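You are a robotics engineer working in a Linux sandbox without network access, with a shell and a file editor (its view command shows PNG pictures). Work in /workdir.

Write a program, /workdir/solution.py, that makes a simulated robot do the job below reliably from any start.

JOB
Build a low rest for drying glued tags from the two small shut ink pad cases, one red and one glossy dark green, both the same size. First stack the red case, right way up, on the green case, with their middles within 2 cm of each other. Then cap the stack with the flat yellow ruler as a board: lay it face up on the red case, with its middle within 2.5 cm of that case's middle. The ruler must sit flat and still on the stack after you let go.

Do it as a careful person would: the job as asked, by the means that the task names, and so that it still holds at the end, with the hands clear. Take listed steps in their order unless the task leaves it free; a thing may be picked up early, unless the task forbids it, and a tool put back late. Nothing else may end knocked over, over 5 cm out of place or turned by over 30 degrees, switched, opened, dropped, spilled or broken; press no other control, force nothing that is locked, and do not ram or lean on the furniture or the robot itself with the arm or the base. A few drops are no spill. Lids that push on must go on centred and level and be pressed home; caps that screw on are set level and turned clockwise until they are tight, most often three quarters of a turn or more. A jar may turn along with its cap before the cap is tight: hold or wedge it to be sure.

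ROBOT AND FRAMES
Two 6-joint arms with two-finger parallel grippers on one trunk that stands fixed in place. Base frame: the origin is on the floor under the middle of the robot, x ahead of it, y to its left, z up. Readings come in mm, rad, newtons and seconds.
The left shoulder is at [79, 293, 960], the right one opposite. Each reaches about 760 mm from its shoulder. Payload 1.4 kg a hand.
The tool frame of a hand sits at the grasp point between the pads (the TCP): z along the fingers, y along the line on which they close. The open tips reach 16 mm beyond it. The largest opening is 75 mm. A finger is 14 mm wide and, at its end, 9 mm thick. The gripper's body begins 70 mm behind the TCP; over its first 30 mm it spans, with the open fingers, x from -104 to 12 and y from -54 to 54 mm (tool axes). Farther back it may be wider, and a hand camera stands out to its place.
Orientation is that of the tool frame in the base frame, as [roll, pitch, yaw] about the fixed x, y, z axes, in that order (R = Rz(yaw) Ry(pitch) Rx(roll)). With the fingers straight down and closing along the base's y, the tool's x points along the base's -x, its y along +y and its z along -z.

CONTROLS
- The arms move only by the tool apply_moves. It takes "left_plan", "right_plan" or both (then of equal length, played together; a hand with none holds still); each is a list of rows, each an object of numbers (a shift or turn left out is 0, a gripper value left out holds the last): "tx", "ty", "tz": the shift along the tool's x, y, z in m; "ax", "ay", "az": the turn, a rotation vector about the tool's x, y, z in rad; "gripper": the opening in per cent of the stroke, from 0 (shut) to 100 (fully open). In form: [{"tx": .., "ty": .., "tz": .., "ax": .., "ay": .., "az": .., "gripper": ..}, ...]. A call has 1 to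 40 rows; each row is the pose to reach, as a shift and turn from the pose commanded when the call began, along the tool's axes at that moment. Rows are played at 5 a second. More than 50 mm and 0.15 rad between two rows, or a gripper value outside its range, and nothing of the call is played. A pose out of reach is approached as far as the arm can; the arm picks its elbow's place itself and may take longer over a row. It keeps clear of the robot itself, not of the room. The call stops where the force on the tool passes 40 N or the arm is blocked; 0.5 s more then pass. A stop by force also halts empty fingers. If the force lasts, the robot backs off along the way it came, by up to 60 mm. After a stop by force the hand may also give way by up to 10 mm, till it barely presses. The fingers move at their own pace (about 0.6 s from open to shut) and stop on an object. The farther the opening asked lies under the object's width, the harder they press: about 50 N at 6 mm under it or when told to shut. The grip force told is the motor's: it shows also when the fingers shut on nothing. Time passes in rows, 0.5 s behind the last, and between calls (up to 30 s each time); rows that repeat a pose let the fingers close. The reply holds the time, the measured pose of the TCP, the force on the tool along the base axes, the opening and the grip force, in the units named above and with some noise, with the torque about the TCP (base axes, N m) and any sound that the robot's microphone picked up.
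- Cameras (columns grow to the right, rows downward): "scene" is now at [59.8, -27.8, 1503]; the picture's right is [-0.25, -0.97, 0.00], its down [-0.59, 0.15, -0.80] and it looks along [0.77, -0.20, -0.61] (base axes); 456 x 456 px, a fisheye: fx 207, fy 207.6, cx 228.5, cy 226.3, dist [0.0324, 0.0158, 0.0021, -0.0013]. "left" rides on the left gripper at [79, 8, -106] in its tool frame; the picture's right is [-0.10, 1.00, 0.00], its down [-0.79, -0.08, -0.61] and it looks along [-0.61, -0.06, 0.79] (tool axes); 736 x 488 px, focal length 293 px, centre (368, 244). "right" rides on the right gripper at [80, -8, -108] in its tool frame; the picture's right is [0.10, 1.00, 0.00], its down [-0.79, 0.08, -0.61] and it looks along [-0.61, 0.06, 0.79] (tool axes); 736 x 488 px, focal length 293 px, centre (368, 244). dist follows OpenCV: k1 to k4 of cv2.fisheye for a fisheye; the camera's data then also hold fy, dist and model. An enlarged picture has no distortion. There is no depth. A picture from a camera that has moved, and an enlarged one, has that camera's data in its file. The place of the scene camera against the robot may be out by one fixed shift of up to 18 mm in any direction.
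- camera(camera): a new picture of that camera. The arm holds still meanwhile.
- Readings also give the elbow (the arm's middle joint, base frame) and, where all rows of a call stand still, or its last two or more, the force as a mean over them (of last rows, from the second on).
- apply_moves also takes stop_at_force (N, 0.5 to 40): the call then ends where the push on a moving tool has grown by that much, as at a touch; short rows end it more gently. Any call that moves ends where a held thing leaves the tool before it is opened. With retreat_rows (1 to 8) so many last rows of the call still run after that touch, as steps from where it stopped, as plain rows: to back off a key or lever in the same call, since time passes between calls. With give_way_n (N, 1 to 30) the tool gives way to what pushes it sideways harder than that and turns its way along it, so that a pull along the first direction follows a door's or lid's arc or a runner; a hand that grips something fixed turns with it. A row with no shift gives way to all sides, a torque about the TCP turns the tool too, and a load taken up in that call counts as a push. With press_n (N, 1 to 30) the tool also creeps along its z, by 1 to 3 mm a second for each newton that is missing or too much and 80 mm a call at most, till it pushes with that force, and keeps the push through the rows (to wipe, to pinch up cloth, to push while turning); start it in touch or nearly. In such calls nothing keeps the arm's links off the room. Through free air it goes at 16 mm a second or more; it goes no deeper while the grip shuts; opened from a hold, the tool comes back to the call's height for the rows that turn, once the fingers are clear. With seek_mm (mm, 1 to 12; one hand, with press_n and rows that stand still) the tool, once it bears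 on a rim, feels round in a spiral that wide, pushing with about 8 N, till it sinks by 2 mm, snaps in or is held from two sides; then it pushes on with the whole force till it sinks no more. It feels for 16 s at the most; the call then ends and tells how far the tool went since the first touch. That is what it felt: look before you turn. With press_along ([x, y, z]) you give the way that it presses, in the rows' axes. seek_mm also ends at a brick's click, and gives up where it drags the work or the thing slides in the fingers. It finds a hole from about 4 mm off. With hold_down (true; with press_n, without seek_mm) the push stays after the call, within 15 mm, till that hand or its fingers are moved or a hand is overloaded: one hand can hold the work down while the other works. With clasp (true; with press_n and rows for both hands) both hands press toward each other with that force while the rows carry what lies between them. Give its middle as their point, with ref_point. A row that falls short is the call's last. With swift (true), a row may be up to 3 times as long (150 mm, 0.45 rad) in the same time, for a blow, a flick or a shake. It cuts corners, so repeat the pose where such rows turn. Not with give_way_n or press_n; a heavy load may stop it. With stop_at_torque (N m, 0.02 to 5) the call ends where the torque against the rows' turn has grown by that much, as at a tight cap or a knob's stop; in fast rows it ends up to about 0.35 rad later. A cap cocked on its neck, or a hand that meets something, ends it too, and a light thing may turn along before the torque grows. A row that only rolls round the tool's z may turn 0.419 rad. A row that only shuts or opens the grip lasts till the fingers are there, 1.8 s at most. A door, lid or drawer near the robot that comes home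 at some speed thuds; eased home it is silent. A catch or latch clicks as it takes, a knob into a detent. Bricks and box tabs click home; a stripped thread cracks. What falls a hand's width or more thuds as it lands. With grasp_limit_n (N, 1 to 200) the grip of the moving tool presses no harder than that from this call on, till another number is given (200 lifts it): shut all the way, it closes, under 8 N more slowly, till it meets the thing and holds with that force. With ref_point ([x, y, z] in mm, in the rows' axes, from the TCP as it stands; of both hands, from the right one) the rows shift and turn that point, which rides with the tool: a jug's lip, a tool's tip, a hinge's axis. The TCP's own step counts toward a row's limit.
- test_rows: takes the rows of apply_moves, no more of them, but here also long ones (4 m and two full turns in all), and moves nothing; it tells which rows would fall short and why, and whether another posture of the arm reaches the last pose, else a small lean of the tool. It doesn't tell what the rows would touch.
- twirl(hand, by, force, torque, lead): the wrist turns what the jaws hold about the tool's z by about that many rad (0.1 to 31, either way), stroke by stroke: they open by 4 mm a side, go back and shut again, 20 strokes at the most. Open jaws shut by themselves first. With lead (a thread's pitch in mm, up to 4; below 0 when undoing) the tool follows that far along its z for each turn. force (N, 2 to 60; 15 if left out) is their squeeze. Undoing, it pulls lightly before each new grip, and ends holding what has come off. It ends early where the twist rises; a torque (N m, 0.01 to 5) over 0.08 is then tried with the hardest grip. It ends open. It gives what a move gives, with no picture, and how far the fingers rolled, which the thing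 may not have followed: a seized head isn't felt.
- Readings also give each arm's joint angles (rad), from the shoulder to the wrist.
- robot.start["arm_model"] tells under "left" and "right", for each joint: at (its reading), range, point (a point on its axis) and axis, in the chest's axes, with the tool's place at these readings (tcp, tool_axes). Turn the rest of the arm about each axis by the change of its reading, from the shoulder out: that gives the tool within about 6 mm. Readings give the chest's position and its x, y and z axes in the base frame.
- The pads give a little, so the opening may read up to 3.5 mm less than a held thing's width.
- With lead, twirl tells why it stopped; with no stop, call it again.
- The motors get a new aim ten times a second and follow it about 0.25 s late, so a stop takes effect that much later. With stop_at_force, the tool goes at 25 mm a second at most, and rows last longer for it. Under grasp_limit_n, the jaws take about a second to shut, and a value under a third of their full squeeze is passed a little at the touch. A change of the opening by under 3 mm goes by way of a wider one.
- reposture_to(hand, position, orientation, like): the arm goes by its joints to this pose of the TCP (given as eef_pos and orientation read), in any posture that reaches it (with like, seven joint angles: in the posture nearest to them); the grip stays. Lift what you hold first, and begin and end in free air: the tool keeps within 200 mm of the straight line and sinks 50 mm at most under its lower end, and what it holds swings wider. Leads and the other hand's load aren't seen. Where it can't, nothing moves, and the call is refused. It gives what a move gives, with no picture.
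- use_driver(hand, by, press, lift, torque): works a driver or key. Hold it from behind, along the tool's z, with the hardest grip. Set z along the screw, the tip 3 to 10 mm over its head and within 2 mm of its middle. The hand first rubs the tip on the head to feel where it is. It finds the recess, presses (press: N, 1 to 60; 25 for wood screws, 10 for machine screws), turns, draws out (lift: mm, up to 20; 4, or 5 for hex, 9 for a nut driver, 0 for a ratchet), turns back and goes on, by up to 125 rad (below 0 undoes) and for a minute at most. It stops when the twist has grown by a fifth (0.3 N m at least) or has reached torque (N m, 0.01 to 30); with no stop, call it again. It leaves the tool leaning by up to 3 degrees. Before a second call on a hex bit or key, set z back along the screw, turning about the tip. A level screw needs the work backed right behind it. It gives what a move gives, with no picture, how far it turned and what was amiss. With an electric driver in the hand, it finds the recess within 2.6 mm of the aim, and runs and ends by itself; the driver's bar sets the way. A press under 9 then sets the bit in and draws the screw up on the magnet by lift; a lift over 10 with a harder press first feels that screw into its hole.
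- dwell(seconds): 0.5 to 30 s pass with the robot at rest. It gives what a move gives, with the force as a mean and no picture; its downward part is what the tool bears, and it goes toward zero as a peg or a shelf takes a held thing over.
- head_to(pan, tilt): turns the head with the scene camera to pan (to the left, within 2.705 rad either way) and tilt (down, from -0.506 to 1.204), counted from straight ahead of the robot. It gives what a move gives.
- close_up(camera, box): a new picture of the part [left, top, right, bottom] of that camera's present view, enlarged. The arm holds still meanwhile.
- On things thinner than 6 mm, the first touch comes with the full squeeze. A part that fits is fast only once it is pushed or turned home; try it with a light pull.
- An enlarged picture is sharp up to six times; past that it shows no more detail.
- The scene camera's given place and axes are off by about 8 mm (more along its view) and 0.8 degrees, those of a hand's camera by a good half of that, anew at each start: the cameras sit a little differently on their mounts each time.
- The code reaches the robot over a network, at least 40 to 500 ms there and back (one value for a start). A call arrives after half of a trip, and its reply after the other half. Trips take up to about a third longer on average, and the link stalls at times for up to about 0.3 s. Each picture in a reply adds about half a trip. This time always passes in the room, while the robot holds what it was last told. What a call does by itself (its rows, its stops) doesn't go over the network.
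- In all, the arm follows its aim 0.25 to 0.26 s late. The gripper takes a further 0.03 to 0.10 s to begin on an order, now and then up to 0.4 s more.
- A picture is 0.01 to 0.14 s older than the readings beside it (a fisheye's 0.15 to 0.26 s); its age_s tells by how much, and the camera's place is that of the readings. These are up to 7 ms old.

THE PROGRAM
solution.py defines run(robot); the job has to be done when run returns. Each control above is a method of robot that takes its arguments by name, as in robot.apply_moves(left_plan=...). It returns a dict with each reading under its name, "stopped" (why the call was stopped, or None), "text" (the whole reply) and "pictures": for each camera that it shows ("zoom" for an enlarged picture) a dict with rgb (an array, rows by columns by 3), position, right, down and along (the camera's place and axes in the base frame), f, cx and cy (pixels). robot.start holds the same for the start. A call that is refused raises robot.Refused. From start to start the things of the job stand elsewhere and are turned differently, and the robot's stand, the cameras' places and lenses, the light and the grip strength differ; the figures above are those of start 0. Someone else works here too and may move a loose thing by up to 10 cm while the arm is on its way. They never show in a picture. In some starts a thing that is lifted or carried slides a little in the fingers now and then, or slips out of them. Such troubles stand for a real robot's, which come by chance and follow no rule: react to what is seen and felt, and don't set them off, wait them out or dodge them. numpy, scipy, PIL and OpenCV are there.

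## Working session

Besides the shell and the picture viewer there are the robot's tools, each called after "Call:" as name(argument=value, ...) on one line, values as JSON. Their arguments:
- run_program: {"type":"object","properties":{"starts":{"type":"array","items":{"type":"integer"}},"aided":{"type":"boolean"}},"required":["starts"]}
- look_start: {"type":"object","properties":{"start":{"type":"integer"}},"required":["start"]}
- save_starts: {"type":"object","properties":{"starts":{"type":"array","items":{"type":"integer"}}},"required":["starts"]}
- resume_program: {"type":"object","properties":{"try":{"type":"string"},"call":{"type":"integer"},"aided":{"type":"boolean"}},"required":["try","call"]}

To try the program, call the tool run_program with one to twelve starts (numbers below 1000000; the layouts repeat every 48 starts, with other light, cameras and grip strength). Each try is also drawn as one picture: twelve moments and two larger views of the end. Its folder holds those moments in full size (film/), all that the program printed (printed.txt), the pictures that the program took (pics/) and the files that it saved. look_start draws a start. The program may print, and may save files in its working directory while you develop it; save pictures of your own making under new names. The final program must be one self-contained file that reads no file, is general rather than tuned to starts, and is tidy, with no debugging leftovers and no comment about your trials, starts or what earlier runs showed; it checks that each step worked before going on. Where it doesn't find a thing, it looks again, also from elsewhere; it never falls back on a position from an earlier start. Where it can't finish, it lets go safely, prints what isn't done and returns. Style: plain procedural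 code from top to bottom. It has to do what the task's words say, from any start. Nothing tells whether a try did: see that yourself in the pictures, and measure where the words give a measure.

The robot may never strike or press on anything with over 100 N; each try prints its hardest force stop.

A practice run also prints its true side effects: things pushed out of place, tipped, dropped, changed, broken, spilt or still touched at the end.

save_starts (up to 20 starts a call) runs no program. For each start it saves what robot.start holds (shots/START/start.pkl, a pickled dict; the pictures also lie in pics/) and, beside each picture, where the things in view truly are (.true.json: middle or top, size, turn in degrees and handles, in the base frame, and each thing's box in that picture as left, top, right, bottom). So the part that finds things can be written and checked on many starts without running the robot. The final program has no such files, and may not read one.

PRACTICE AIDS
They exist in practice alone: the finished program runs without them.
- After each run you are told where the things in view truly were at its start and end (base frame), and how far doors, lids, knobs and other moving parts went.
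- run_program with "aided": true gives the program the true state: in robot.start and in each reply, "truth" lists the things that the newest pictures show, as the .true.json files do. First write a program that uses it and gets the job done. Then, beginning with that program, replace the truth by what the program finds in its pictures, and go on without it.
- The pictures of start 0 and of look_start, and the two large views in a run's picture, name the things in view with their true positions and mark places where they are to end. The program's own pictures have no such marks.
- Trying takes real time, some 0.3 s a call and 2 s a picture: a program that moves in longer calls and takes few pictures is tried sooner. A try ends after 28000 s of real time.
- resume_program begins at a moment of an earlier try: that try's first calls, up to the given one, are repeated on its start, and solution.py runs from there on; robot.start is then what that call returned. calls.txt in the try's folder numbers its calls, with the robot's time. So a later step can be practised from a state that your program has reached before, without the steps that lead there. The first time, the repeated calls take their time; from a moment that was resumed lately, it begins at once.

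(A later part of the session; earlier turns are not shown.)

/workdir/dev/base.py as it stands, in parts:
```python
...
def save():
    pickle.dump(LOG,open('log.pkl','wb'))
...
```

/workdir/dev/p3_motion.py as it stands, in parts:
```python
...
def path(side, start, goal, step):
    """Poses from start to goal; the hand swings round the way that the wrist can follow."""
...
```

Call:
run_program(starts=[516,526,481,485,489,493,497,501,505,509,513,521])

```text
start 516: the program ran to its end; ended at 321 s after 236 calls; force stops 0; side effects: none; picture: runs/034_start516/film.png
truly, at the start (base frame, mm): ink pad middle [634.0, -11.0, 768.0], turned -86.0 degrees; ink pad middle [726.0, -69.0, 768.0], turned 73.0 degrees; ruler middle [413.0, 141.0, 761.0], turned 89.0 degrees; card scrap middle [410.0, 361.0, 760.0], turned -31.0 degrees; black card strip middle [529.0, 282.0, 760.0]; patterned paper strip middle [601.0, 245.0, 761.0]; red ink pad lid middle [632.0, -11.0, 778.0], turned to -0.0 degrees (shut 0.0, open 150.0); gift tag middle [301.0, 470.0, 760.0], turned 53.0 degrees
truly, at the end (base frame, mm): ink pad middle [728.0, -71.0, 788.0], turned -164.0 degrees; ink pad middle [726.0, -69.0, 768.0], turned 73.0 degrees; ruler middle [727.0, -76.0, 801.0], turned 21.0 degrees; gift tag middle [240.0, 523.0, 760.0], turned 40.0 degrees; gift tag middle [191.0, 587.0, 760.0], turned 57.0 degrees; journal card middle [322.0, 612.0, 760.0], turned -40.0 degrees; journal card middle [247.0, 672.0, 760.0], turned -52.0 degrees; gift tag middle [301.0, 470.0, 760.0], turned 53.0 degrees; journal card middle [385.0, 541.0, 760.0], turned -49.0 degrees; rubber stamp middle [414.0, 682.0, 773.0], turned -50.0 degrees; rubber stamp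 middle [467.0, 629.0, 773.0], turned -41.0 degrees; corner rounder lever middle [517.0, 510.0, 809.0], turned to -0.0 degrees (shut 0.0, open 16.0); pencil middle [364.0, 810.0, 764.0], turned 47.0 degrees; pencil middle [332.0, 827.0, 764.0], turned 43.0 degrees; corner rounder middle [506.0, 499.0, 783.0], turned -45.0 degrees; card scrap middle [410.0, 361.0, 760.0], turned -31.0 degrees
truly, parts that move: red ink pad lid turns from 0 (shut) to 150 (open) degrees: -0 at the start, -0 to 1.1 on the way, -0 at the end; corner rounder lever turns from 0 (shut) to 16 (open) degrees: -0 at the start, -0 to -0 on the way, -0 at the end; green ink pad lid turns from 0 (shut) to 150 (open) degrees: -0 at the start, -0 to -0 on the way, -0 at the end; corner rounder punch slides from 0 (shut) to 7 (open) mm: -0 at the start, -0 to -0 on the way, -0 at the end; punch pliers handle turns from 0 (shut) to 19 (open) degrees: -0 at the start, -0 to -0 on the way, -0 at the end; closure flap turns from 0 (shut) to 178 (open) degrees: 163 at the start, 163 to 163 on the way, 163 at the end; finished flipbook cover turns from 0 (shut) to 160 (open) degrees: -0 at the start, -0 to -0 on the way, -0 at the end; finished flipbook flap turns from -8 (shut) to 150 (open) degrees: -0 at the start, -0 to -0 on the way, -0 at the end
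The red case lies on the green one, and the ruler on top.

start 526: the program ran to its end; ended at 170 s after 130 calls; force stops 0; side effects: none; picture: runs/034_start526/film.png
truly, at the start (base frame, mm): ink pad middle [350.0, -408.0, 768.0], turned 28.0 degrees; ink pad middle [496.0, -586.0, 768.0], turned -83.0 degrees; ruler middle [462.0, -98.0, 761.0], turned -68.0 degrees; red ink pad lid middle [351.0, -410.0, 778.0], turned to -0.0 degrees (shut 0.0, open 150.0); green ink pad lid middle [494.0, -586.0, 778.0], turned to -0.0 degrees (shut 0.0, open 150.0); card scrap middle [595.0, 15.0, 760.0], turned -76.0 degrees; black card strip middle [623.0, -125.0, 760.0]; gift tag middle [595.0, 170.0, 760.0], turned 8.0 degrees; patterned paper strip middle [649.0, -202.0, 761.0]
truly, at the end (base frame, mm): ink pad middle [493.0, -590.0, 788.0], turned 13.0 degrees; ink pad middle [496.0, -586.0, 768.0], turned -83.0 degrees; ruler middle [497.0, -591.0, 801.0], turned -67.0 degrees; red ink pad lid middle [493.0, -592.0, 798.0], turned to -0.0 degrees (shut 0.0, open 150.0); green ink pad lid middle [494.0, -587.0, 778.0], turned to -0.0 degrees (shut 0.0, open 150.0)
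truly, parts that move: red ink pad lid turns from 0 (shut) to 150 (open) degrees: -0 at the start, -0 to -0 on the way, -0 at the end; green ink pad lid turns from 0 (shut) to 150 (open) degrees: -0 at the start, -0 to -0 on the way, -0 at the end; punch pliers handle turns from 0 (shut) to 19 (open) degrees: -0 at the start, -0 to -0 on the way, -0 at the end; closure flap turns from 0 (shut) to 178 (open) degrees: 163 at the start, 163 to 163 on the way, 163 at the end; black flipbook cover turns from 0 (shut) to 178 (open) degrees: -0 at the start, -0 to -0 on the way, -0 at the end; red envelope flap turns from 0 (shut) to 175 (open) degrees: 7 at the start, 7 to 7 on the way, 7 at the end; corner rounder lever turns from 0 (shut) to 16 (open) degrees: -0 at the start, -0 to -0 on the way, -0 at the end; corner rounder punch slides from 0 (shut) to 7 (open) mm: -0 at the start, -0 to -0 on the way, -0 at the end
The red case lies on the green one, and the ruler on top.

start 481: the program ran to its end; ended at 200 s after 133 calls; force stops 0; side effects: none; picture: runs/034_start481/film.png
truly, at the start (base frame, mm): ink pad middle [441.0, -57.0, 768.0], turned -96.0 degrees; ink pad middle [580.0, -112.0, 768.0], turned 173.0 degrees; ruler middle [503.0, 141.0, 761.0], turned -54.0 degrees; red ink pad lid middle [439.0, -56.0, 778.0], turned to -0.0 degrees (shut 0.0, open 150.0); green ink pad lid middle [580.0, -110.0, 778.0], turned to -0.0 degrees (shut 0.0, open 150.0); card scrap middle [445.0, 325.0, 760.0], turned -31.0 degrees; black card strip middle [564.0, 246.0, 760.0]; gift tag middle [336.0, 435.0, 760.0], turned 53.0 degrees; patterned paper strip middle [637.0, 210.0, 761.0]; gift tag middle [276.0, 488.0, 760.0], turned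 40.0 degrees; journal card middle [421.0, 506.0, 760.0], turned -49.0 degrees
truly, at the end (base frame, mm): ink pad middle [580.0, -109.0, 788.0], turned -137.0 degrees; ink pad middle [576.0, -107.0, 768.0], turned 172.0 degrees; ruler middle [585.0, -112.0, 801.0], turned -42.0 degrees; gift tag middle [226.0, 552.0, 760.0], turned 57.0 degrees; gift tag middle [276.0, 488.0, 760.0], turned 40.0 degrees; journal card middle [283.0, 636.0, 760.0], turned -52.0 degrees; journal card middle [357.0, 576.0, 760.0], turned -40.0 degrees; gift tag middle [336.0, 435.0, 760.0], turned 53.0 degrees; journal card middle [421.0, 506.0, 760.0], turned -49.0 degrees; rubber stamp middle [449.0, 647.0, 773.0], turned -50.0 degrees; rubber stamp middle [502.0, 594.0, 773.0], turned -41.0 degrees; pencil middle [368.0, 792.0, 764.0], turned 43.0 degrees; pencil middle [400.0, 774.0, 764.0], turned 47.0 degrees; corner rounder lever middle [552.0, 474.0, 809.0], turned to -0.0 degrees (shut 0.0, open 16.0); corner rounder middle [541.0, 463.0, 783.0], turned -45.0 degrees; card scrap middle [445.0, 325.0, 760.0], turned -31.0 degrees
truly, parts that move: red ink pad lid turns from 0 (shut) to 150 (open) degrees: -0 at the start, -0 to -0 on the way, -0 at the end; green ink pad lid turns from 0 (shut) to 150 (open) degrees: -0 at the start, -0 to -0 on the way, -0 at the end; corner rounder lever turns from 0 (shut) to 16 (open) degrees: -0 at the start, -0 to -0 on the way, -0 at the end; punch pliers handle turns from 0 (shut) to 19 (open) degrees: -0 at the start, -0 to -0 on the way, -0 at the end; corner rounder punch slides from 0 (shut) to 7 (open) mm: -0 at the start, -0 to -0 on the way, -0 at the end; finished flipbook cover turns from 0 (shut) to 160 (open) degrees: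 -0 at the start, -0 to -0 on the way, -0 at the end; finished flipbook flap turns from -8 (shut) to 150 (open) degrees: -0 at the start, -0 to -0 on the way, -0 at the end; white flipbook page turns from 0 (shut) to 125 (open) degrees: -0 at the start, -0 to -0 on the way, -0 at the end
The red case lies on the green one, and the ruler on top.

start 485: the program ran to its end; ended at 174 s after 129 calls; force stops 0; side effects: none; picture: runs/034_start485/film.png
truly, at the start (base frame, mm): ink pad middle [594.0, 48.0, 768.0], turned -174.0 degrees; ink pad middle [553.0, -127.0, 768.0], turned 108.0 degrees; ruler middle [458.0, 102.0, 761.0], turned 61.0 degrees; green ink pad lid middle [555.0, -127.0, 778.0], turned to -0.0 degrees (shut 0.0, open 150.0); card scrap middle [410.0, 361.0, 760.0], turned -31.0 degrees; black card strip middle [529.0, 282.0, 760.0]; patterned paper strip middle [601.0, 245.0, 761.0]; red ink pad lid middle [594.0, 50.0, 778.0], turned to -0.0 degrees (shut 0.0, open 150.0); gift tag middle [301.0, 470.0, 760.0], turned 53.0 degrees; white chenille tie middle [628.0, 383.0, 763.0]; corner rounder lever middle [517.0, 510.0, 809.0], turned to -0.0 degrees (shut 0.0, open 16.0); corner rounder middle [506.0, 499.0, 783.0], turned -45.0 degrees; journal card middle [385.0, 541.0, 760.0], turned -49.0 degrees; white chenille tie middle [654.0, 393.0, 777.0]; finished flipbook cover middle [668.0, 394.0, 772.0], turned to -0.0 degrees (shut 0.0, open 160.0); finished flipbook middle [677.0, 387.0, 768.0], turned -45.0 degrees
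truly, at the end (base frame, mm): ink pad middle [563.0, -131.0, 788.0], turned -169.0 degrees; ink pad middle [553.0, -127.0, 768.0], turned 108.0 degrees; ruler middle [560.0, -130.0, 801.0], turned 64.0 degrees; gift tag middle [240.0, 523.0, 760.0], turned 40.0 degrees; gift tag middle [191.0, 587.0, 760.0], turned 57.0 degrees; journal card middle [322.0, 612.0, 760.0], turned -40.0 degrees; gift tag middle [301.0, 470.0, 760.0], turned 53.0 degrees; journal card middle [247.0, 672.0, 760.0], turned -52.0 degrees; journal card middle [385.0, 541.0, 760.0], turned -49.0 degrees; rubber stamp middle [414.0, 682.0, 773.0], turned -50.0 degrees; rubber stamp middle [467.0, 629.0, 773.0], turned -41.0 degrees; corner rounder lever middle [517.0, 510.0, 809.0], turned to -0.0 degrees (shut 0.0, open 16.0); card scrap middle [410.0, 361.0, 760.0], turned -31.0 degrees; corner rounder middle [506.0, 499.0, 783.0], turned -45.0 degrees; pencil middle [364.0, 810.0, 764.0], turned 47.0 degrees; pencil middle [332.0, 827.0, 764.0], turned 43.0 degrees
truly, parts that move: green ink pad lid turns from 0 (shut) to 150 (open) degrees: -0 at the start, -0 to -0 on the way, -0 at the end; red ink pad lid turns from 0 (shut) to 150 (open) degrees: -0 at the start, -0 to -0 on the way, -0 at the end; corner rounder lever turns from 0 (shut) to 16 (open) degrees: -0 at the start, -0 to -0 on the way, -0 at the end; finished flipbook cover turns from 0 (shut) to 160 (open) degrees: -0 at the start, -0 to -0 on the way, -0 at the end; punch pliers handle turns from 0 (shut) to 19 (open) degrees: -0 at the start, -0 to -0 on the way, -0 at the end
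The red case lies on the green one, and the ruler on top.

start 489: the program ran to its end; ended at 180 s after 115 calls; force stops 0; side effects: none; picture: runs/034_start489/film.png
truly, at the start (base frame, mm): ink pad middle [467.0, 11.0, 768.0], turned -134.0 degrees; ink pad middle [693.0, -88.0, 768.0], turned 18.0 degrees; ruler middle [563.0, 167.0, 761.0], turned -60.0 degrees; red ink pad lid middle [465.0, 13.0, 778.0], turned to -0.0 degrees (shut 0.0, open 150.0); card scrap middle [481.0, 361.0, 760.0], turned -31.0 degrees; green ink pad lid middle [694.0, -90.0, 778.0], turned to -0.0 degrees (shut 0.0, open 150.0); black card strip middle [599.0, 282.0, 760.0]; gift tag middle [371.0, 470.0, 760.0], turned 53.0 degrees; patterned paper strip middle [672.0, 245.0, 761.0]
truly, at the end (base frame, mm): ink pad middle [698.0, -87.0, 788.0], turned -157.0 degrees; ink pad middle [693.0, -88.0, 768.0], turned 18.0 degrees; ruler middle [706.0, -91.0, 801.0], turned -32.0 degrees; gift tag middle [262.0, 587.0, 760.0], turned 57.0 degrees; gift tag middle [311.0, 523.0, 760.0], turned 40.0 degrees; journal card middle [318.0, 672.0, 760.0], turned -52.0 degrees; gift tag middle [371.0, 470.0, 760.0], turned 53.0 degrees; journal card middle [392.0, 612.0, 760.0], turned -40.0 degrees; journal card middle [456.0, 541.0, 760.0], turned -49.0 degrees; rubber stamp middle [484.0, 682.0, 773.0], turned -50.0 degrees; rubber stamp middle [537.0, 629.0, 773.0], turned -41.0 degrees; pencil middle [403.0, 827.0, 764.0], turned 43.0 degrees; pencil middle [435.0, 810.0, 764.0], turned 47.0 degrees; card scrap middle [481.0, 361.0, 760.0], turned -31.0 degrees; corner rounder lever middle [587.0, 510.0, 809.0], turned to -0.0 degrees (shut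 0.0, open 16.0); corner rounder middle [576.0, 499.0, 783.0], turned -45.0 degrees
truly, parts that move: red ink pad lid turns from 0 (shut) to 150 (open) degrees: -0 at the start, -0 to -0 on the way, -0 at the end; green ink pad lid turns from 0 (shut) to 150 (open) degrees: -0 at the start, -0 to -0 on the way, -0 at the end; corner rounder lever turns from 0 (shut) to 16 (open) degrees: -0 at the start, -0 to -0 on the way, -0 at the end; punch pliers handle turns from 0 (shut) to 19 (open) degrees: -0 at the start, -0 to -0 on the way, -0 at the end; finished flipbook cover turns from 0 (shut) to 160 (open) degrees: -0 at the start, -0 to -0 on the way, -0 at the end; white flipbook page turns from 0 (shut) to 125 (open) degrees: -0 at the start, -0 to -0 on the way, -0 at the end; finished flipbook flap turns from -8 (shut) to 150 (open) degrees: -0 at the start, -0 to -0 on the way, -0 at the end; closure flap turns from 0 (shut) to 178 (open) degrees: 163 at the start, 163 to 163 on the way, 163 at the end
The red case lies on the green one, and the ruler on top.

start 493: the program ran to its end; ended at 173 s after 110 calls; force stops 0; side effects: none; picture: runs/034_start493/film.png
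truly, at the start (base frame, mm): ink pad middle [457.0, 16.0, 768.0], turned -48.0 degrees; ink pad middle [689.0, -168.0, 768.0], turned 16.0 degrees; ruler middle [549.0, -54.0, 761.0], turned -149.0 degrees; red ink pad lid middle [455.0, 14.0, 778.0], turned to -0.0 degrees (shut 0.0, open 150.0); card scrap middle [410.0, 290.0, 760.0], turned -31.0 degrees; black card strip middle [529.0, 211.0, 760.0]; gift tag middle [301.0, 400.0, 760.0], turned 53.0 degrees; patterned paper strip middle [601.0, 174.0, 761.0]; gift tag middle [240.0, 453.0, 760.0], turned 40.0 degrees; green ink pad lid middle [689.0, -170.0, 778.0], turned to -0.0 degrees (shut 0.0, open 150.0)
truly, at the end (base frame, mm): ink pad middle [692.0, -169.0, 788.0], turned 6.0 degrees; ink pad middle [689.0, -168.0, 768.0], turned 16.0 degrees; ruler middle [690.0, -170.0, 801.0], turned -164.0 degrees; journal card middle [247.0, 601.0, 760.0], turned -52.0 degrees; gift tag middle [191.0, 516.0, 760.0], turned 57.0 degrees; journal card middle [322.0, 541.0, 760.0], turned -40.0 degrees; gift tag middle [240.0, 453.0, 760.0], turned 40.0 degrees; rubber stamp middle [414.0, 612.0, 773.0], turned -50.0 degrees; gift tag middle [301.0, 400.0, 760.0], turned 53.0 degrees; journal card middle [385.0, 470.0, 760.0], turned -49.0 degrees; pencil middle [364.0, 739.0, 764.0], turned 47.0 degrees; pencil middle [332.0, 757.0, 764.0], turned 43.0 degrees; rubber stamp middle [467.0, 559.0, 773.0], turned -41.0 degrees; corner rounder lever middle [517.0, 439.0, 809.0], turned to -0.0 degrees (shut 0.0, open 16.0); corner rounder middle [506.0, 428.0, 783.0], turned -45.0 degrees; card scrap middle [410.0, 290.0, 760.0], turned -31.0 degrees
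truly, parts that move: red ink pad lid turns from 0 (shut) to 150 (open) degrees: -0 at the start, -0 to -0 on the way, -0 at the end; green ink pad lid turns from 0 (shut) to 150 (open) degrees: -0 at the start, -0 to -0 on the way, -0 at the end; corner rounder lever turns from 0 (shut) to 16 (open) degrees: -0 at the start, -0 to -0 on the way, -0 at the end; embosser lever turns from 0 (shut) to 28 (open) degrees: -0 at the start, -0 to -0 on the way, -0 at the end; pink envelope flap turns from 0 (shut) to 175 (open) degrees: 15 at the start, 15 to 15 on the way, 15 at the end; punch pliers handle turns from 0 (shut) to 19 (open) degrees: -0 at the start, -0 to -0 on the way, -0 at the end
The red case lies on the green one, and the ruler on top.

start 497: the program ran to its end; ended at 144 s after 113 calls; force stops 0; side effects: none; picture: runs/034_start497/film.png
truly, at the start (base frame, mm): ink pad middle [496.0, 1.0, 768.0], turned 81.0 degrees; ink pad middle [602.0, -66.0, 768.0], turned 67.0 degrees; ruler middle [532.0, 137.0, 761.0], turned 131.0 degrees; red ink pad lid middle [498.0, 0.0, 778.0], turned to -0.0 degrees (shut 0.0, open 150.0); green ink pad lid middle [604.0, -67.0, 778.0], turned to -0.0 degrees (shut 0.0, open 150.0); card scrap middle [481.0, 361.0, 760.0], turned -31.0 degrees; gift tag middle [371.0, 470.0, 760.0], turned 53.0 degrees; black card strip middle [599.0, 282.0, 760.0]; gift tag middle [311.0, 523.0, 760.0], turned 40.0 degrees
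truly, at the end (base frame, mm): ink pad middle [609.0, -62.0, 788.0], turned 41.0 degrees; ink pad middle [602.0, -66.0, 768.0], turned 67.0 degrees; ruler middle [609.0, -62.0, 801.0], turned 142.0 degrees; gift tag middle [262.0, 587.0, 760.0], turned 57.0 degrees; gift tag middle [311.0, 523.0, 760.0], turned 40.0 degrees; journal card middle [318.0, 672.0, 760.0], turned -52.0 degrees; gift tag middle [371.0, 470.0, 760.0], turned 53.0 degrees; journal card middle [392.0, 612.0, 760.0], turned -40.0 degrees; journal card middle [456.0, 541.0, 760.0], turned -49.0 degrees; rubber stamp middle [484.0, 682.0, 773.0], turned -50.0 degrees; rubber stamp middle [537.0, 629.0, 773.0], turned -41.0 degrees; pencil middle [403.0, 827.0, 764.0], turned 43.0 degrees; pencil middle [435.0, 810.0, 764.0], turned 47.0 degrees; card scrap middle [481.0, 361.0, 760.0], turned -31.0 degrees; corner rounder lever middle [587.0, 510.0, 809.0], turned to -0.0 degrees (shut 0.0, open 16.0); corner rounder middle [576.0, 499.0, 783.0], turned -45.0 degrees
truly, parts that move: red ink pad lid turns from 0 (shut) to 150 (open) degrees: -0 at the start, -0 to -0 on the way, -0 at the end; green ink pad lid turns from 0 (shut) to 150 (open) degrees: -0 at the start, -0 to -0 on the way, -0 at the end; corner rounder lever turns from 0 (shut) to 16 (open) degrees: -0 at the start, -0 to -0 on the way, -0 at the end; punch pliers handle turns from 0 (shut) to 19 (open) degrees: -0 at the start, -0 to -0 on the way, -0 at the end; corner rounder punch slides from 0 (shut) to 7 (open) mm: -0 at the start, -0 to -0 on the way, -0 at the end; finished flipbook cover turns from 0 (shut) to 160 (open) degrees: -0 at the start, -0 to -0 on the way, -0 at the end; white flipbook page turns from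 0 (shut) to 125 (open) degrees: -0 at the start, -0 to -0 on the way, -0 at the end; finished flipbook flap turns from -8 (shut) to 150 (open) degrees: -0 at the start, -0 to -0 on the way, -0 at the end
The red case lies on the green one, and the ruler on top.

start 501: the program ran to its end; ended at 244 s after 176 calls; force stops 0; side effects: none; picture: runs/034_start501/film.png
truly, at the start (base frame, mm): ink pad middle [611.0, 57.0, 768.0], turned -67.0 degrees; ink pad middle [709.0, -119.0, 768.0], turned 155.0 degrees; ruler middle [498.0, 154.0, 761.0], turned -139.0 degrees; red ink pad lid middle [609.0, 56.0, 778.0], turned to -0.0 degrees (shut 0.0, open 150.0); card scrap middle [445.0, 396.0, 760.0], turned -31.0 degrees; black card strip middle [564.0, 317.0, 760.0]; patterned paper strip middle [637.0, 281.0, 761.0]
truly, at the end (base frame, mm): ink pad middle [713.0, -115.0, 788.0], turned 13.0 degrees; ink pad middle [709.0, -119.0, 768.0], turned 155.0 degrees; ruler middle [714.0, -116.0, 801.0], turned -160.0 degrees; gift tag middle [276.0, 559.0, 760.0], turned 40.0 degrees; gift tag middle [226.0, 622.0, 760.0], turned 57.0 degrees; gift tag middle [336.0, 506.0, 760.0], turned 53.0 degrees; journal card middle [357.0, 647.0, 760.0], turned -40.0 degrees; journal card middle [283.0, 707.0, 760.0], turned -52.0 degrees; journal card middle [420.0, 576.0, 760.0], turned -49.0 degrees; rubber stamp middle [449.0, 718.0, 773.0], turned -50.0 degrees; rubber stamp middle [502.0, 665.0, 773.0], turned -41.0 degrees; corner rounder lever middle [552.0, 545.0, 809.0], turned to -0.0 degrees (shut 0.0, open 16.0); card scrap middle [445.0, 396.0, 760.0], turned -31.0 degrees; corner rounder middle [541.0, 534.0, 783.0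], turned -45.0 degrees; pencil middle [399.0, 845.0, 764.0], turned 47.0 degrees; pencil middle [367.0, 863.0, 764.0], turned 43.0 degrees
truly, parts that move: red ink pad lid turns from 0 (shut) to 150 (open) degrees: -0 at the start, -0 to 0.3 on the way, -0 at the end; corner rounder lever turns from 0 (shut) to 16 (open) degrees: -0 at the start, -0 to -0 on the way, -0 at the end; corner rounder punch slides from 0 (shut) to 7 (open) mm: -0 at the start, -0 to -0 on the way, -0 at the end; green ink pad lid turns from 0 (shut) to 150 (open) degrees: -0 at the start, -0 to -0 on the way, -0 at the end; punch pliers handle turns from 0 (shut) to 19 (open) degrees: -0 at the start, -0 to -0 on the way, -0 at the end; finished flipbook cover turns from 0 (shut) to 160 (open) degrees: -0 at the start, -0 to -0 on the way, -0 at the end; finished flipbook flap turns from -8 (shut) to 150 (open) degrees: -0 at the start, -0 to -0 on the way, -0 at the end; closure flap turns from 0 (shut) to 178 (open) degrees: 163 at the start, 163 to 163 on the way, 163 at the end
The red case lies on the green one, and the ruler on top.

start 505: the program ran to its end; ended at 218 s after 162 calls; force stops 0; side effects: none; picture: runs/034_start505/film.png
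truly, at the start (base frame, mm): ink pad middle [479.0, -49.0, 768.0], turned 24.0 degrees; ink pad middle [721.0, -111.0, 768.0], turned -53.0 degrees; ruler middle [512.0, 117.0, 761.0], turned -21.0 degrees; red ink pad lid middle [480.0, -51.0, 778.0], turned to -0.0 degrees (shut 0.0, open 150.0); card scrap middle [445.0, 325.0, 760.0], turned -31.0 degrees; black card strip middle [564.0, 246.0, 760.0]; patterned paper strip middle [637.0, 210.0, 761.0]; gift tag middle [336.0, 435.0, 760.0], turned 53.0 degrees; green ink pad lid middle [719.0, -112.0, 778.0], turned to -0.0 degrees (shut 0.0, open 150.0); corner rounder lever middle [552.0, 474.0, 809.0], turned to -0.0 degrees (shut 0.0, open 16.0); journal card middle [421.0, 506.0, 760.0], turned -49.0 degrees; white chenille tie middle [663.0, 348.0, 763.0]; corner rounder middle [541.0, 463.0, 783.0], turned -45.0 degrees; white chenille tie middle [690.0, 358.0, 777.0]; finished flipbook cover middle [703.0, 358.0, 772.0], turned to -0.0 degrees (shut 0.0, open 160.0); finished flipbook middle [713.0, 352.0, 768.0], turned -45.0 degrees
truly, at the end (base frame, mm): ink pad middle [723.0, -113.0, 788.0], turned 23.0 degrees; ink pad middle [721.0, -111.0, 768.0], turned -53.0 degrees; ruler middle [724.0, -114.0, 801.0], turned 12.0 degrees; gift tag middle [226.0, 552.0, 760.0], turned 57.0 degrees; journal card middle [283.0, 636.0, 760.0], turned -52.0 degrees; gift tag middle [276.0, 488.0, 760.0], turned 40.0 degrees; journal card middle [357.0, 576.0, 760.0], turned -40.0 degrees; gift tag middle [336.0, 435.0, 760.0], turned 53.0 degrees; journal card middle [421.0, 506.0, 760.0], turned -49.0 degrees; rubber stamp middle [449.0, 647.0, 773.0], turned -50.0 degrees; pencil middle [368.0,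 792.0, 764.0], turned 43.0 degrees; pencil middle [400.0, 774.0, 764.0], turned 47.0 degrees; rubber stamp middle [502.0, 594.0, 773.0], turned -41.0 degrees; corner rounder lever middle [552.0, 474.0, 809.0], turned to -0.0 degrees (shut 0.0, open 16.0); corner rounder middle [541.0, 463.0, 783.0], turned -45.0 degrees; card scrap middle [445.0, 325.0, 760.0], turned -31.0 degrees
truly, parts that move: red ink pad lid turns from 0 (shut) to 150 (open) degrees: -0 at the start, -0 to -0 on the way, -0 at the end; green ink pad lid turns from 0 (shut) to 150 (open) degrees: -0 at the start, -0 to -0 on the way, -0 at the end; corner rounder lever turns from 0 (shut) to 16 (open) degrees: -0 at the start, -0 to -0 on the way, -0 at the end; finished flipbook cover turns from 0 (shut) to 160 (open) degrees: -0 at the start, -0 to -0 on the way, -0 at the end; punch pliers handle turns from 0 (shut) to 19 (open) degrees: -0 at the start, -0 to -0 on the way, -0 at the end; finished flipbook flap turns from -8 (shut) to 150 (open) degrees: -0 at the start, -0 to -0 on the way, -0 at the end; white flipbook page turns from 0 (shut) to 125 (open) degrees: -0 at the start, -0 to -0 on the way, -0 at the end; closure flap turns from 0 (shut) to 178 (open) degrees: 163 at the start, 163 to 163 on the way, 163 at the end
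The red case lies on the green one, and the ruler on top.

start 509: the program ran to its end; ended at 214 s after 167 calls; force stops 0; side effects: none; picture: runs/034_start509/film.png
truly, at the start (base frame, mm): ink pad middle [657.0, 47.0, 768.0], turned 166.0 degrees; ink pad middle [641.0, -163.0, 768.0], turned -150.0 degrees; ruler middle [503.0, 88.0, 761.0], turned -115.0 degrees; green ink pad lid middle [640.0, -162.0, 778.0], turned to -0.0 degrees (shut 0.0, open 150.0); card scrap middle [481.0, 361.0, 760.0], turned -31.0 degrees; red ink pad lid middle [657.0, 49.0, 778.0], turned to -0.0 degrees (shut 0.0, open 150.0); black card strip middle [599.0, 282.0, 760.0]; gift tag middle [371.0, 470.0, 760.0], turned 53.0 degrees; patterned paper strip middle [672.0, 245.0, 761.0]
truly, at the end (base frame, mm): ink pad middle [643.0, -162.0, 788.0], turned -165.0 degrees; ink pad middle [642.0, -163.0, 768.0], turned -150.0 degrees; ruler middle [645.0, -162.0, 801.0], turned -155.0 degrees; gift tag middle [262.0, 587.0, 760.0], turned 57.0 degrees; gift tag middle [311.0, 523.0, 760.0], turned 40.0 degrees; journal card middle [318.0, 672.0, 760.0], turned -52.0 degrees; journal card middle [392.0, 612.0, 760.0], turned -40.0 degrees; gift tag middle [371.0, 470.0, 760.0], turned 53.0 degrees; journal card middle [456.0, 541.0, 760.0], turned -49.0 degrees; rubber stamp middle [484.0, 682.0, 773.0], turned -50.0 degrees; rubber stamp middle [537.0, 629.0, 773.0], turned -41.0 degrees; pencil middle [403.0, 827.0, 764.0], turned 43.0 degrees; pencil middle [435.0, 810.0, 764.0], turned 47.0 degrees; card scrap middle [481.0, 361.0, 760.0], turned -31.0 degrees; corner rounder lever middle [587.0, 510.0, 809.0], turned to -0.0 degrees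 (shut 0.0, open 16.0); corner rounder punch middle [594.0, 516.0, 791.0], slid to -0.0 (shut 0.0, open 7.0)
truly, parts that move: green ink pad lid turns from 0 (shut) to 150 (open) degrees: -0 at the start, -0 to -0 on the way, -0 at the end; red ink pad lid turns from 0 (shut) to 150 (open) degrees: -0 at the start, -0 to -0 on the way, -0 at the end; corner rounder lever turns from 0 (shut) to 16 (open) degrees: -0 at the start, -0 to -0 on the way, -0 at the end; punch pliers handle turns from 0 (shut) to 19 (open) degrees: -0 at the start, -0 to -0 on the way, -0 at the end; finished flipbook cover turns from 0 (shut) to 160 (open) degrees: -0 at the start, -0 to -0 on the way, -0 at the end; finished flipbook flap turns from -8 (shut) to 150 (open) degrees: -0 at the start, -0 to -0 on the way, -0 at the end; closure flap turns from 0 (shut) to 178 (open) degrees: 163 at the start, 163 to 163 on the way, 163 at the end; corner rounder punch slides from 0 (shut) to 7 (open) mm: -0 at the start, -0 to -0 on the way, -0 at the end
The red case lies on the green one, and the ruler on top.

start 513: the program ran to its end; ended at 181 s after 117 calls; force stops 0; side effects: none; picture: runs/034_start513/film.png
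truly, at the start (base frame, mm): ink pad middle [492.0, -161.0, 768.0], turned 96.0 degrees; ink pad middle [604.0, -89.0, 768.0], turned 127.0 degrees; ruler middle [414.0, 163.0, 761.0], turned 136.0 degrees; red ink pad lid middle [494.0, -161.0, 778.0], turned to -0.0 degrees (shut 0.0, open 150.0); card scrap middle [375.0, 325.0, 760.0], turned -31.0 degrees; black card strip middle [493.0, 246.0, 760.0]; green ink pad lid middle [605.0, -88.0, 778.0], turned to -0.0 degrees (shut 0.0, open 150.0); patterned paper strip middle [566.0, 210.0, 761.0]; gift tag middle [265.0, 435.0, 760.0], turned 53.0 degrees; white chenille tie middle [593.0, 348.0, 763.0]; corner rounder lever middle [481.0, 474.0, 809.0], turned to -0.0 degrees (shut 0.0, open 16.0); corner rounder middle [470.0, 463.0, 783.0], turned -45.0 degrees; journal card middle [350.0, 506.0, 760.0], turned -49.0 degrees; white chenille tie middle [619.0, 358.0, 777.0]; finished flipbook cover middle [633.0, 358.0, 772.0], turned to -0.0 degrees (shut 0.0, open 160.0); finished flipbook middle [642.0, 352.0, 768.0], turned -45.0 degrees
truly, at the end (base frame, mm): ink pad middle [604.0, -93.0, 788.0], turned 54.0 degrees; ink pad middle [604.0, -89.0, 768.0], turned 127.0 degrees; ruler middle [607.0, -93.0, 801.0], turned 138.0 degrees; journal card middle [286.0, 576.0, 760.0], turned -40.0 degrees; journal card middle [212.0, 636.0, 760.0], turned -52.0 degrees; gift tag middle [156.0, 552.0, 760.0], turned 57.0 degrees; gift tag middle [205.0, 488.0, 760.0], turned 40.0 degrees; journal card middle [350.0, 506.0, 760.0], turned -49.0 degrees; gift tag middle [265.0, 435.0, 760.0], turned 53.0 degrees; rubber stamp middle [378.0, 647.0, 773.0], turned -50.0 degrees; rubber stamp middle [431.0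, 594.0, 773.0], turned -41.0 degrees; pencil middle [329.0, 774.0, 764.0], turned 47.0 degrees; pencil middle [297.0, 792.0, 764.0], turned 43.0 degrees; corner rounder lever middle [481.0, 474.0, 809.0], turned to -0.0 degrees (shut 0.0, open 16.0); corner rounder middle [470.0, 463.0, 783.0], turned -45.0 degrees; card scrap middle [375.0, 325.0, 760.0], turned -31.0 degrees
truly, parts that move: red ink pad lid turns from 0 (shut) to 150 (open) degrees: -0 at the start, -0 to -0 on the way, -0 at the end; green ink pad lid turns from 0 (shut) to 150 (open) degrees: -0 at the start, -0 to -0 on the way, -0 at the end; corner rounder lever turns from 0 (shut) to 16 (open) degrees: -0 at the start, -0 to -0 on the way, -0 at the end; finished flipbook cover turns from 0 (shut) to 160 (open) degrees: -0 at the start, -0 to -0 on the way, -0 at the end; embosser lever turns from 0 (shut) to 28 (open) degrees: -0 at the start, -0 to -0 on the way, -0 at the end; upper embosser die slides from 0 (shut) to 8 (open) mm: -0 at the start, -0 to -0 on the way, -0 at the end; punch pliers handle turns from 0 (shut) to 19 (open) degrees: -0 at the start, -0 to -0 on the way, -0 at the end; corner rounder punch slides from 0 (shut) to 7 (open) mm: -0 at the start, -0 to -0 on the way, -0 at the end
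The red case lies on the green one, and the ruler on top.

start 521: the program ran to its end; ended at 203 s after 154 calls; force stops 0; side effects: none; picture: runs/034_start521/film.png
truly, at the start (base frame, mm): ink pad middle [520.0, -11.0, 768.0], turned 42.0 degrees; ink pad middle [711.0, 4.0, 768.0], turned -45.0 degrees; ruler middle [409.0, 234.0, 761.0], turned -161.0 degrees; red ink pad lid middle [522.0, -13.0, 778.0], turned to -0.0 degrees (shut 0.0, open 150.0); card scrap middle [410.0, 431.0, 760.0], turned -31.0 degrees; black card strip middle [529.0, 352.0, 760.0]; patterned paper strip middle [601.0, 316.0, 761.0]; gift tag middle [300.0, 541.0, 760.0], turned 53.0 degrees; white chenille tie middle [628.0, 454.0, 763.0]; corner rounder lever middle [516.0, 580.0, 809.0], turned to -0.0 degrees (shut 0.0, open 16.0); journal card middle [385.0, 612.0, 760.0], turned -49.0 degrees; corner rounder middle [505.0, 569.0, 783.0], turned -45.0 degrees; green ink pad lid middle [709.0, 2.0, 778.0], turned to -0.0 degrees (shut 0.0, open 150.0); white chenille tie middle [654.0, 464.0, 777.0]; finished flipbook cover middle [668.0, 465.0, 772.0], turned to -0.0 degrees (shut 0.0, open 160.0)
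truly, at the end (base frame, mm): ink pad middle [713.0, 2.0, 788.0], turned 25.0 degrees; ink pad middle [711.0, 4.0, 768.0], turned -45.0 degrees; ruler middle [715.0, 2.0, 801.0], turned -154.0 degrees; gift tag middle [240.0, 594.0, 760.0], turned 40.0 degrees; gift tag middle [300.0, 541.0, 760.0], turned 53.0 degrees; journal card middle [321.0, 682.0, 760.0], turned -40.0 degrees; journal card middle [385.0, 612.0, 760.0], turned -49.0 degrees; journal card middle [247.0, 743.0, 760.0], turned -52.0 degrees; card scrap middle [410.0, 431.0, 760.0], turned -31.0 degrees; rubber stamp middle [413.0, 753.0, 773.0], turned -50.0 degrees; corner rounder lever middle [516.0, 580.0, 809.0], turned to -0.0 degrees (shut 0.0, open 16.0); rubber stamp middle [466.0, 700.0, 773.0], turned -41.0 degrees; corner rounder middle [505.0, 569.0, 783.0], turned -45.0 degrees; pencil middle [364.0, 880.0, 764.0], turned 47.0 degrees
truly, parts that move: red ink pad lid turns from 0 (shut) to 150 (open) degrees: -0 at the start, -0 to -0 on the way, -0 at the end; corner rounder lever turns from 0 (shut) to 16 (open) degrees: -0 at the start, -0 to -0 on the way, -0 at the end; green ink pad lid turns from 0 (shut) to 150 (open) degrees: -0 at the start, -0 to -0 on the way, -0 at the end; finished flipbook cover turns from 0 (shut) to 160 (open) degrees: -0 at the start, -0 to -0 on the way, -0 at the end; corner rounder punch slides from 0 (shut) to 7 (open) mm: -0 at the start, -0 to -0 on the way, -0 at the end; punch pliers handle turns from 0 (shut) to 19 (open) degrees: -0 at the start, -0 to -0 on the way, -0 at the end
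The red case lies on the green one, and the ruler on top.
```

```bash
cd /workdir; ls runs/034_start516 runs/034_start516/film; ls runs/034_start516/pics | tail -8; cat dev/ends.py; head -c 1500 runs/034_start516/calls.txt
```

```text
runs/034_start516:
calls.txt
film
film.png
pics
printed.txt
solution.py

runs/034_start516/film:
00_0s.png
01_26s.png
02_41s.png
03_66s.png
04_93s.png
05_121s.png
06_143s.png
07_173s.png
08_204s.png
09_252s.png
10_289s.png
11_321s.png
263_right.json
263_right.png
267_scene.json
267_scene.png
268_zoom.json
268_zoom.png
269_zoom.json
269_zoom.png
import pickle,sys,glob,copy
exec(open('p1_geometry.py').read()+open('p2_vision.py').read())
def note(*a): pass
np.set_printoptions(suppress=True,linewidth=200,precision=1)
for d in [d for a in sys.argv[1:] for d in sorted(glob.glob(f'../runs/{a}*')) if glob.glob(d+'/snap.pkl')]:
    L=pickle.load(open(d+'/log.pkl','rb'));S=pickle.load(open(d+'/snap.pkl','rb'));o=[]
    for s in S:
        if s[1]!='ruler' or not s[2]: continue
        vars(state).update(copy.deepcopy(s[5]));pic=list(L[s[0]][2]['pictures'].values())[0]
        v=make_view(s[6],pic);eye=s[3];T=s[4]['ruler'];cl=hidden_by(v,eye,'ruler',T,s[4]);t=''
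        for sg in(-1,1):
            x,y=grid(sg*np.linspace(168,186,4),[-8,0,8]);P=project(v,eye,carry_points(T,np.c_[x,y,0*x+3]))[None]
            x,y=grid(sg*np.linspace(126,144,4),[-8,0,8]);Q=project(v,eye,carry_points(T,np.c_[x,y,0*x+3]))[None]
            span=np.linalg.norm(np.subtract(*project(v,eye,carry_points(T,np.array([[sg*156,0,3],[sg*168,0,3]])))))
            out=sample(v.colour['ruler']*cl,P).mean();ins=sample((1-v.face['ruler'])*cl,Q).mean()
            if out>0.15 or ins>0.3: t+=f' out{out:.1f} lack{ins:.1f} px{span:.1f}'
        P=project(v,eye,carry_points(T,top_points('ruler')))[None];lack=sample((1-v.face['ruler'])*cl,P).mean()
        if t or lack>0.15: o.append(f'{s[0]}{s[6][0]} all{lack:.2f}{t}')
    print(d[8:],L[0][2]['chest position'] if 'chest position' in L[0][2] else '',' | '.join(o))
1 3.5 s apply_moves
2 7.1 s apply_moves
3 8.2 s head_to
4 8.5 s camera
5 8.6 s close_up
6 8.8 s close_up
7 9.2 s close_up
8 10.5 s close_up
9 11.2 s close_up
10 18.7 s apply_moves
11 18.7 s camera
12 25.6 s apply_moves
13 26.7 s head_to
14 26.8 s camera
15 26.9 s close_up
16 27.1 s close_up
17 27.5 s close_up
18 28.1 s close_up
19 35.2 s apply_moves
20 35.2 s camera
21 40.9 s apply_moves
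22 41.0 s camera
23 45.4 s apply_moves
24 45.5 s camera
25 47.6 s apply_moves
26 48.6 s apply_moves
27 49.6 s apply_moves
28 50.6 s apply_moves
29 51.6 s apply_moves
30 52.6 s apply_moves
31 53.6 s apply_moves
32 53.6 s camera
33 56.7 s apply_moves
34 56.8 s camera
35 58.0 s apply_moves
36 59.0 s apply_moves
37 60.4 s apply_moves
38 61.8 s apply_moves
39 61.9 s camera
40 66.2 s apply_moves
41 66.3 s camera
42 67.6 s apply_moves
43 68.6 s apply_moves
44 69.6 s apply_moves
45 70.5 s apply_moves
46 71.5 s apply_moves
47 72.5 s apply_moves
48 73.5 s apply_moves
49 74.5 s apply_moves
50 75.5 s apply_moves
51 76.5 s apply_moves
52 77.5 s apply_moves
53 78.5 s apply_moves
54 78.6 s camera
55 80.3 s apply_moves
56 81.9 s apply_moves
57 82.9 s apply_moves
58 83.8 s apply_moves
59 85.2 s apply_moves
60 86.8 s apply_moves
61 86.9 s camera
62 92.6 s apply_moves
63 94.8 s apply_moves
64 95.9 s head_to
65 95.9 s camera
66 96.0 s close_up
67 96.2 s close_up
68 96.8 s close_up
69 97.6 s close_up
70 107.2 s apply_moves
71 109.4 s apply_moves
72 109.4 s camera
73 113.7 s apply_moves
74 113.7 s camera
75 115.7 
```

View /workdir/runs/034_start516/film.png

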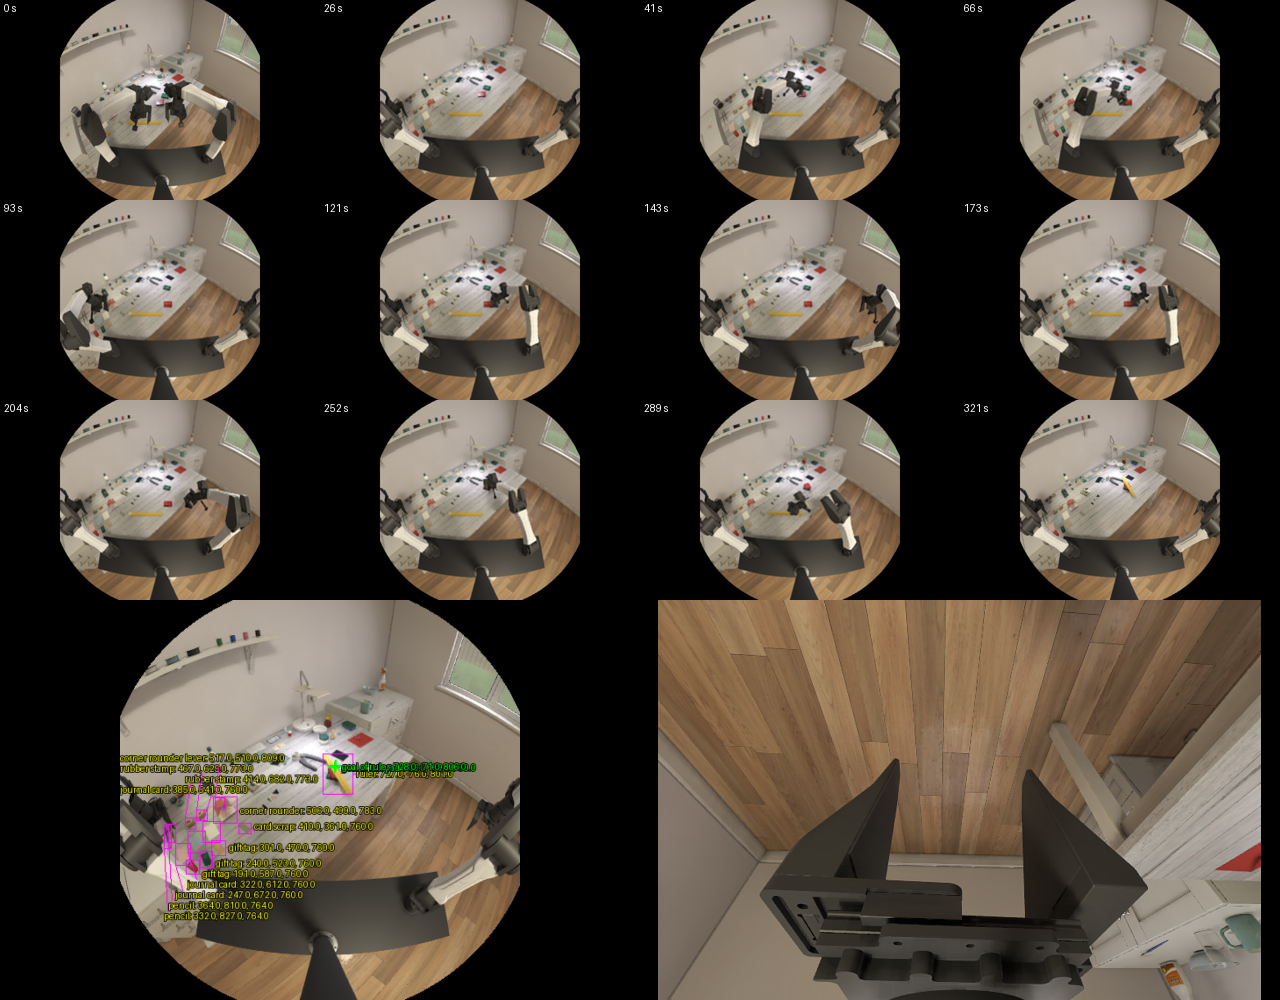

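```bash
cd /workdir; cat > dev/sheet.py <<'E'
import sys,glob,os
from PIL import Image,ImageDraw
run=sys.argv[1];lo,hi=int(sys.argv[2]),int(sys.argv[3]);w=int(sys.argv[4]) if len(sys.argv)>4 else 368
F=[f for f in sorted(glob.glob(f'/workdir/runs/{run}/pics/*.png')) if lo<=int(os.path.basename(f)[:3])<=hi and ('left' in f[-9:] or 'right' in f[-10:])]
h=w*488//736;n=1480//w;c=Image.new('RGB',(n*w,h*((len(F)+n-1)//n)))
for i,f in enumerate(F):
    im=Image.open(f).convert('RGB').resize((w,h));ImageDraw.Draw(im).text((3,3),os.path.basename(f),fill=(0,0,255));c.paste(im,(i%n*w,i//n*h))
c.save('/workdir/pics/s.png');print(len(F))
E
ls runs/034_start516/pics | grep png | tr '\n' ' '; awk '$4!="apply_moves"{printf "%s:%s:%s ",$1,$2,$4}' runs/034_start516/calls.txt; python dev/sheet.py 034_start516 75 175
```

```text
000_left.png 000_right.png 000_scene.png 005_scene.png 006_zoom.png 007_zoom.png 008_zoom.png 009_zoom.png 010_zoom.png 013_right.png 017_scene.png 018_zoom.png 019_zoom.png 020_zoom.png 021_zoom.png 024_left.png 027_left.png 029_left.png 039_left.png 041_left.png 047_left.png 050_left.png 065_left.png 073_left.png 078_scene.png 079_zoom.png 080_zoom.png 081_zoom.png 082_zoom.png 086_right.png 089_right.png 099_right.png 101_right.png 117_scene.png 118_zoom.png 119_zoom.png 120_zoom.png 121_zoom.png 125_right.png 127_right.png 136_right.png 139_right.png 154_scene.png 155_zoom.png 156_zoom.png 157_zoom.png 158_zoom.png 162_right.png 164_right.png 174_right.png 176_right.png 182_right.png 184_right.png 186_right.png 199_right.png 207_right.png 210_scene.png 211_zoom.png 212_zoom.png 213_zoom.png 214_zoom.png 217_right.png 219_right.png 231_right.png 232_zoom.png 234_right.png 240_right.png 242_right.png 244_right.png 245_zoom.png 256_right.png 263_right.png 267_scene.png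 268_zoom.png 269_zoom.png 3:8.2:head_to 4:8.5:camera 5:8.6:close_up 6:8.8:close_up 7:9.2:close_up 8:10.5:close_up 9:11.2:close_up 11:18.7:camera 13:26.7:head_to 14:26.8:camera 15:26.9:close_up 16:27.1:close_up 17:27.5:close_up 18:28.1:close_up 20:35.2:camera 22:41.0:camera 24:45.5:camera 32:53.6:camera 34:56.8:camera 39:61.9:camera 41:66.3:camera 54:78.6:camera 61:86.9:camera 64:95.9:head_to 65:95.9:camera 66:96.0:close_up 67:96.2:close_up 68:96.8:close_up 69:97.6:close_up 72:109.4:camera 74:113.7:camera 83:122.7:camera 85:125.6:camera 97:145.6:head_to 98:145.7:camera 99:145.8:close_up 100:146.0:close_up 101:146.6:close_up 102:147.2:close_up 105:157.9:camera 107:162.1:camera 115:169.9:camera 117:172.8:camera 129:192.9:head_to 130:193.0:camera 131:193.1:close_up 132:193.3:close_up 133:193.9:close_up 134:194.5:close_up 137:205.8:camera 139:210.0:camera 148:218.7:camera 150:221.4:camera 155:226.5:camera 157:229.9:camera 159:232.7:camera 171:244.4:camera 178:253.3:camera 180:259.4:head_to 181:259.5:camera 182:259.6:close_up 183:259.9:close_up 184:260.4:close_up 185:261.0:close_up 188:268.6:camera 190:271.6:camera 201:282.2:camera 202:282.7:close_up 204:285.1:camera 209:290.5:camera 211:293.8:camera 213:296.8:camera 214:297.2:close_up 224:306.3:camera 231:314.6:camera 233:320.4:head_to 234:320.4:camera 235:320.6:close_up 236:320.7:close_up 11
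```

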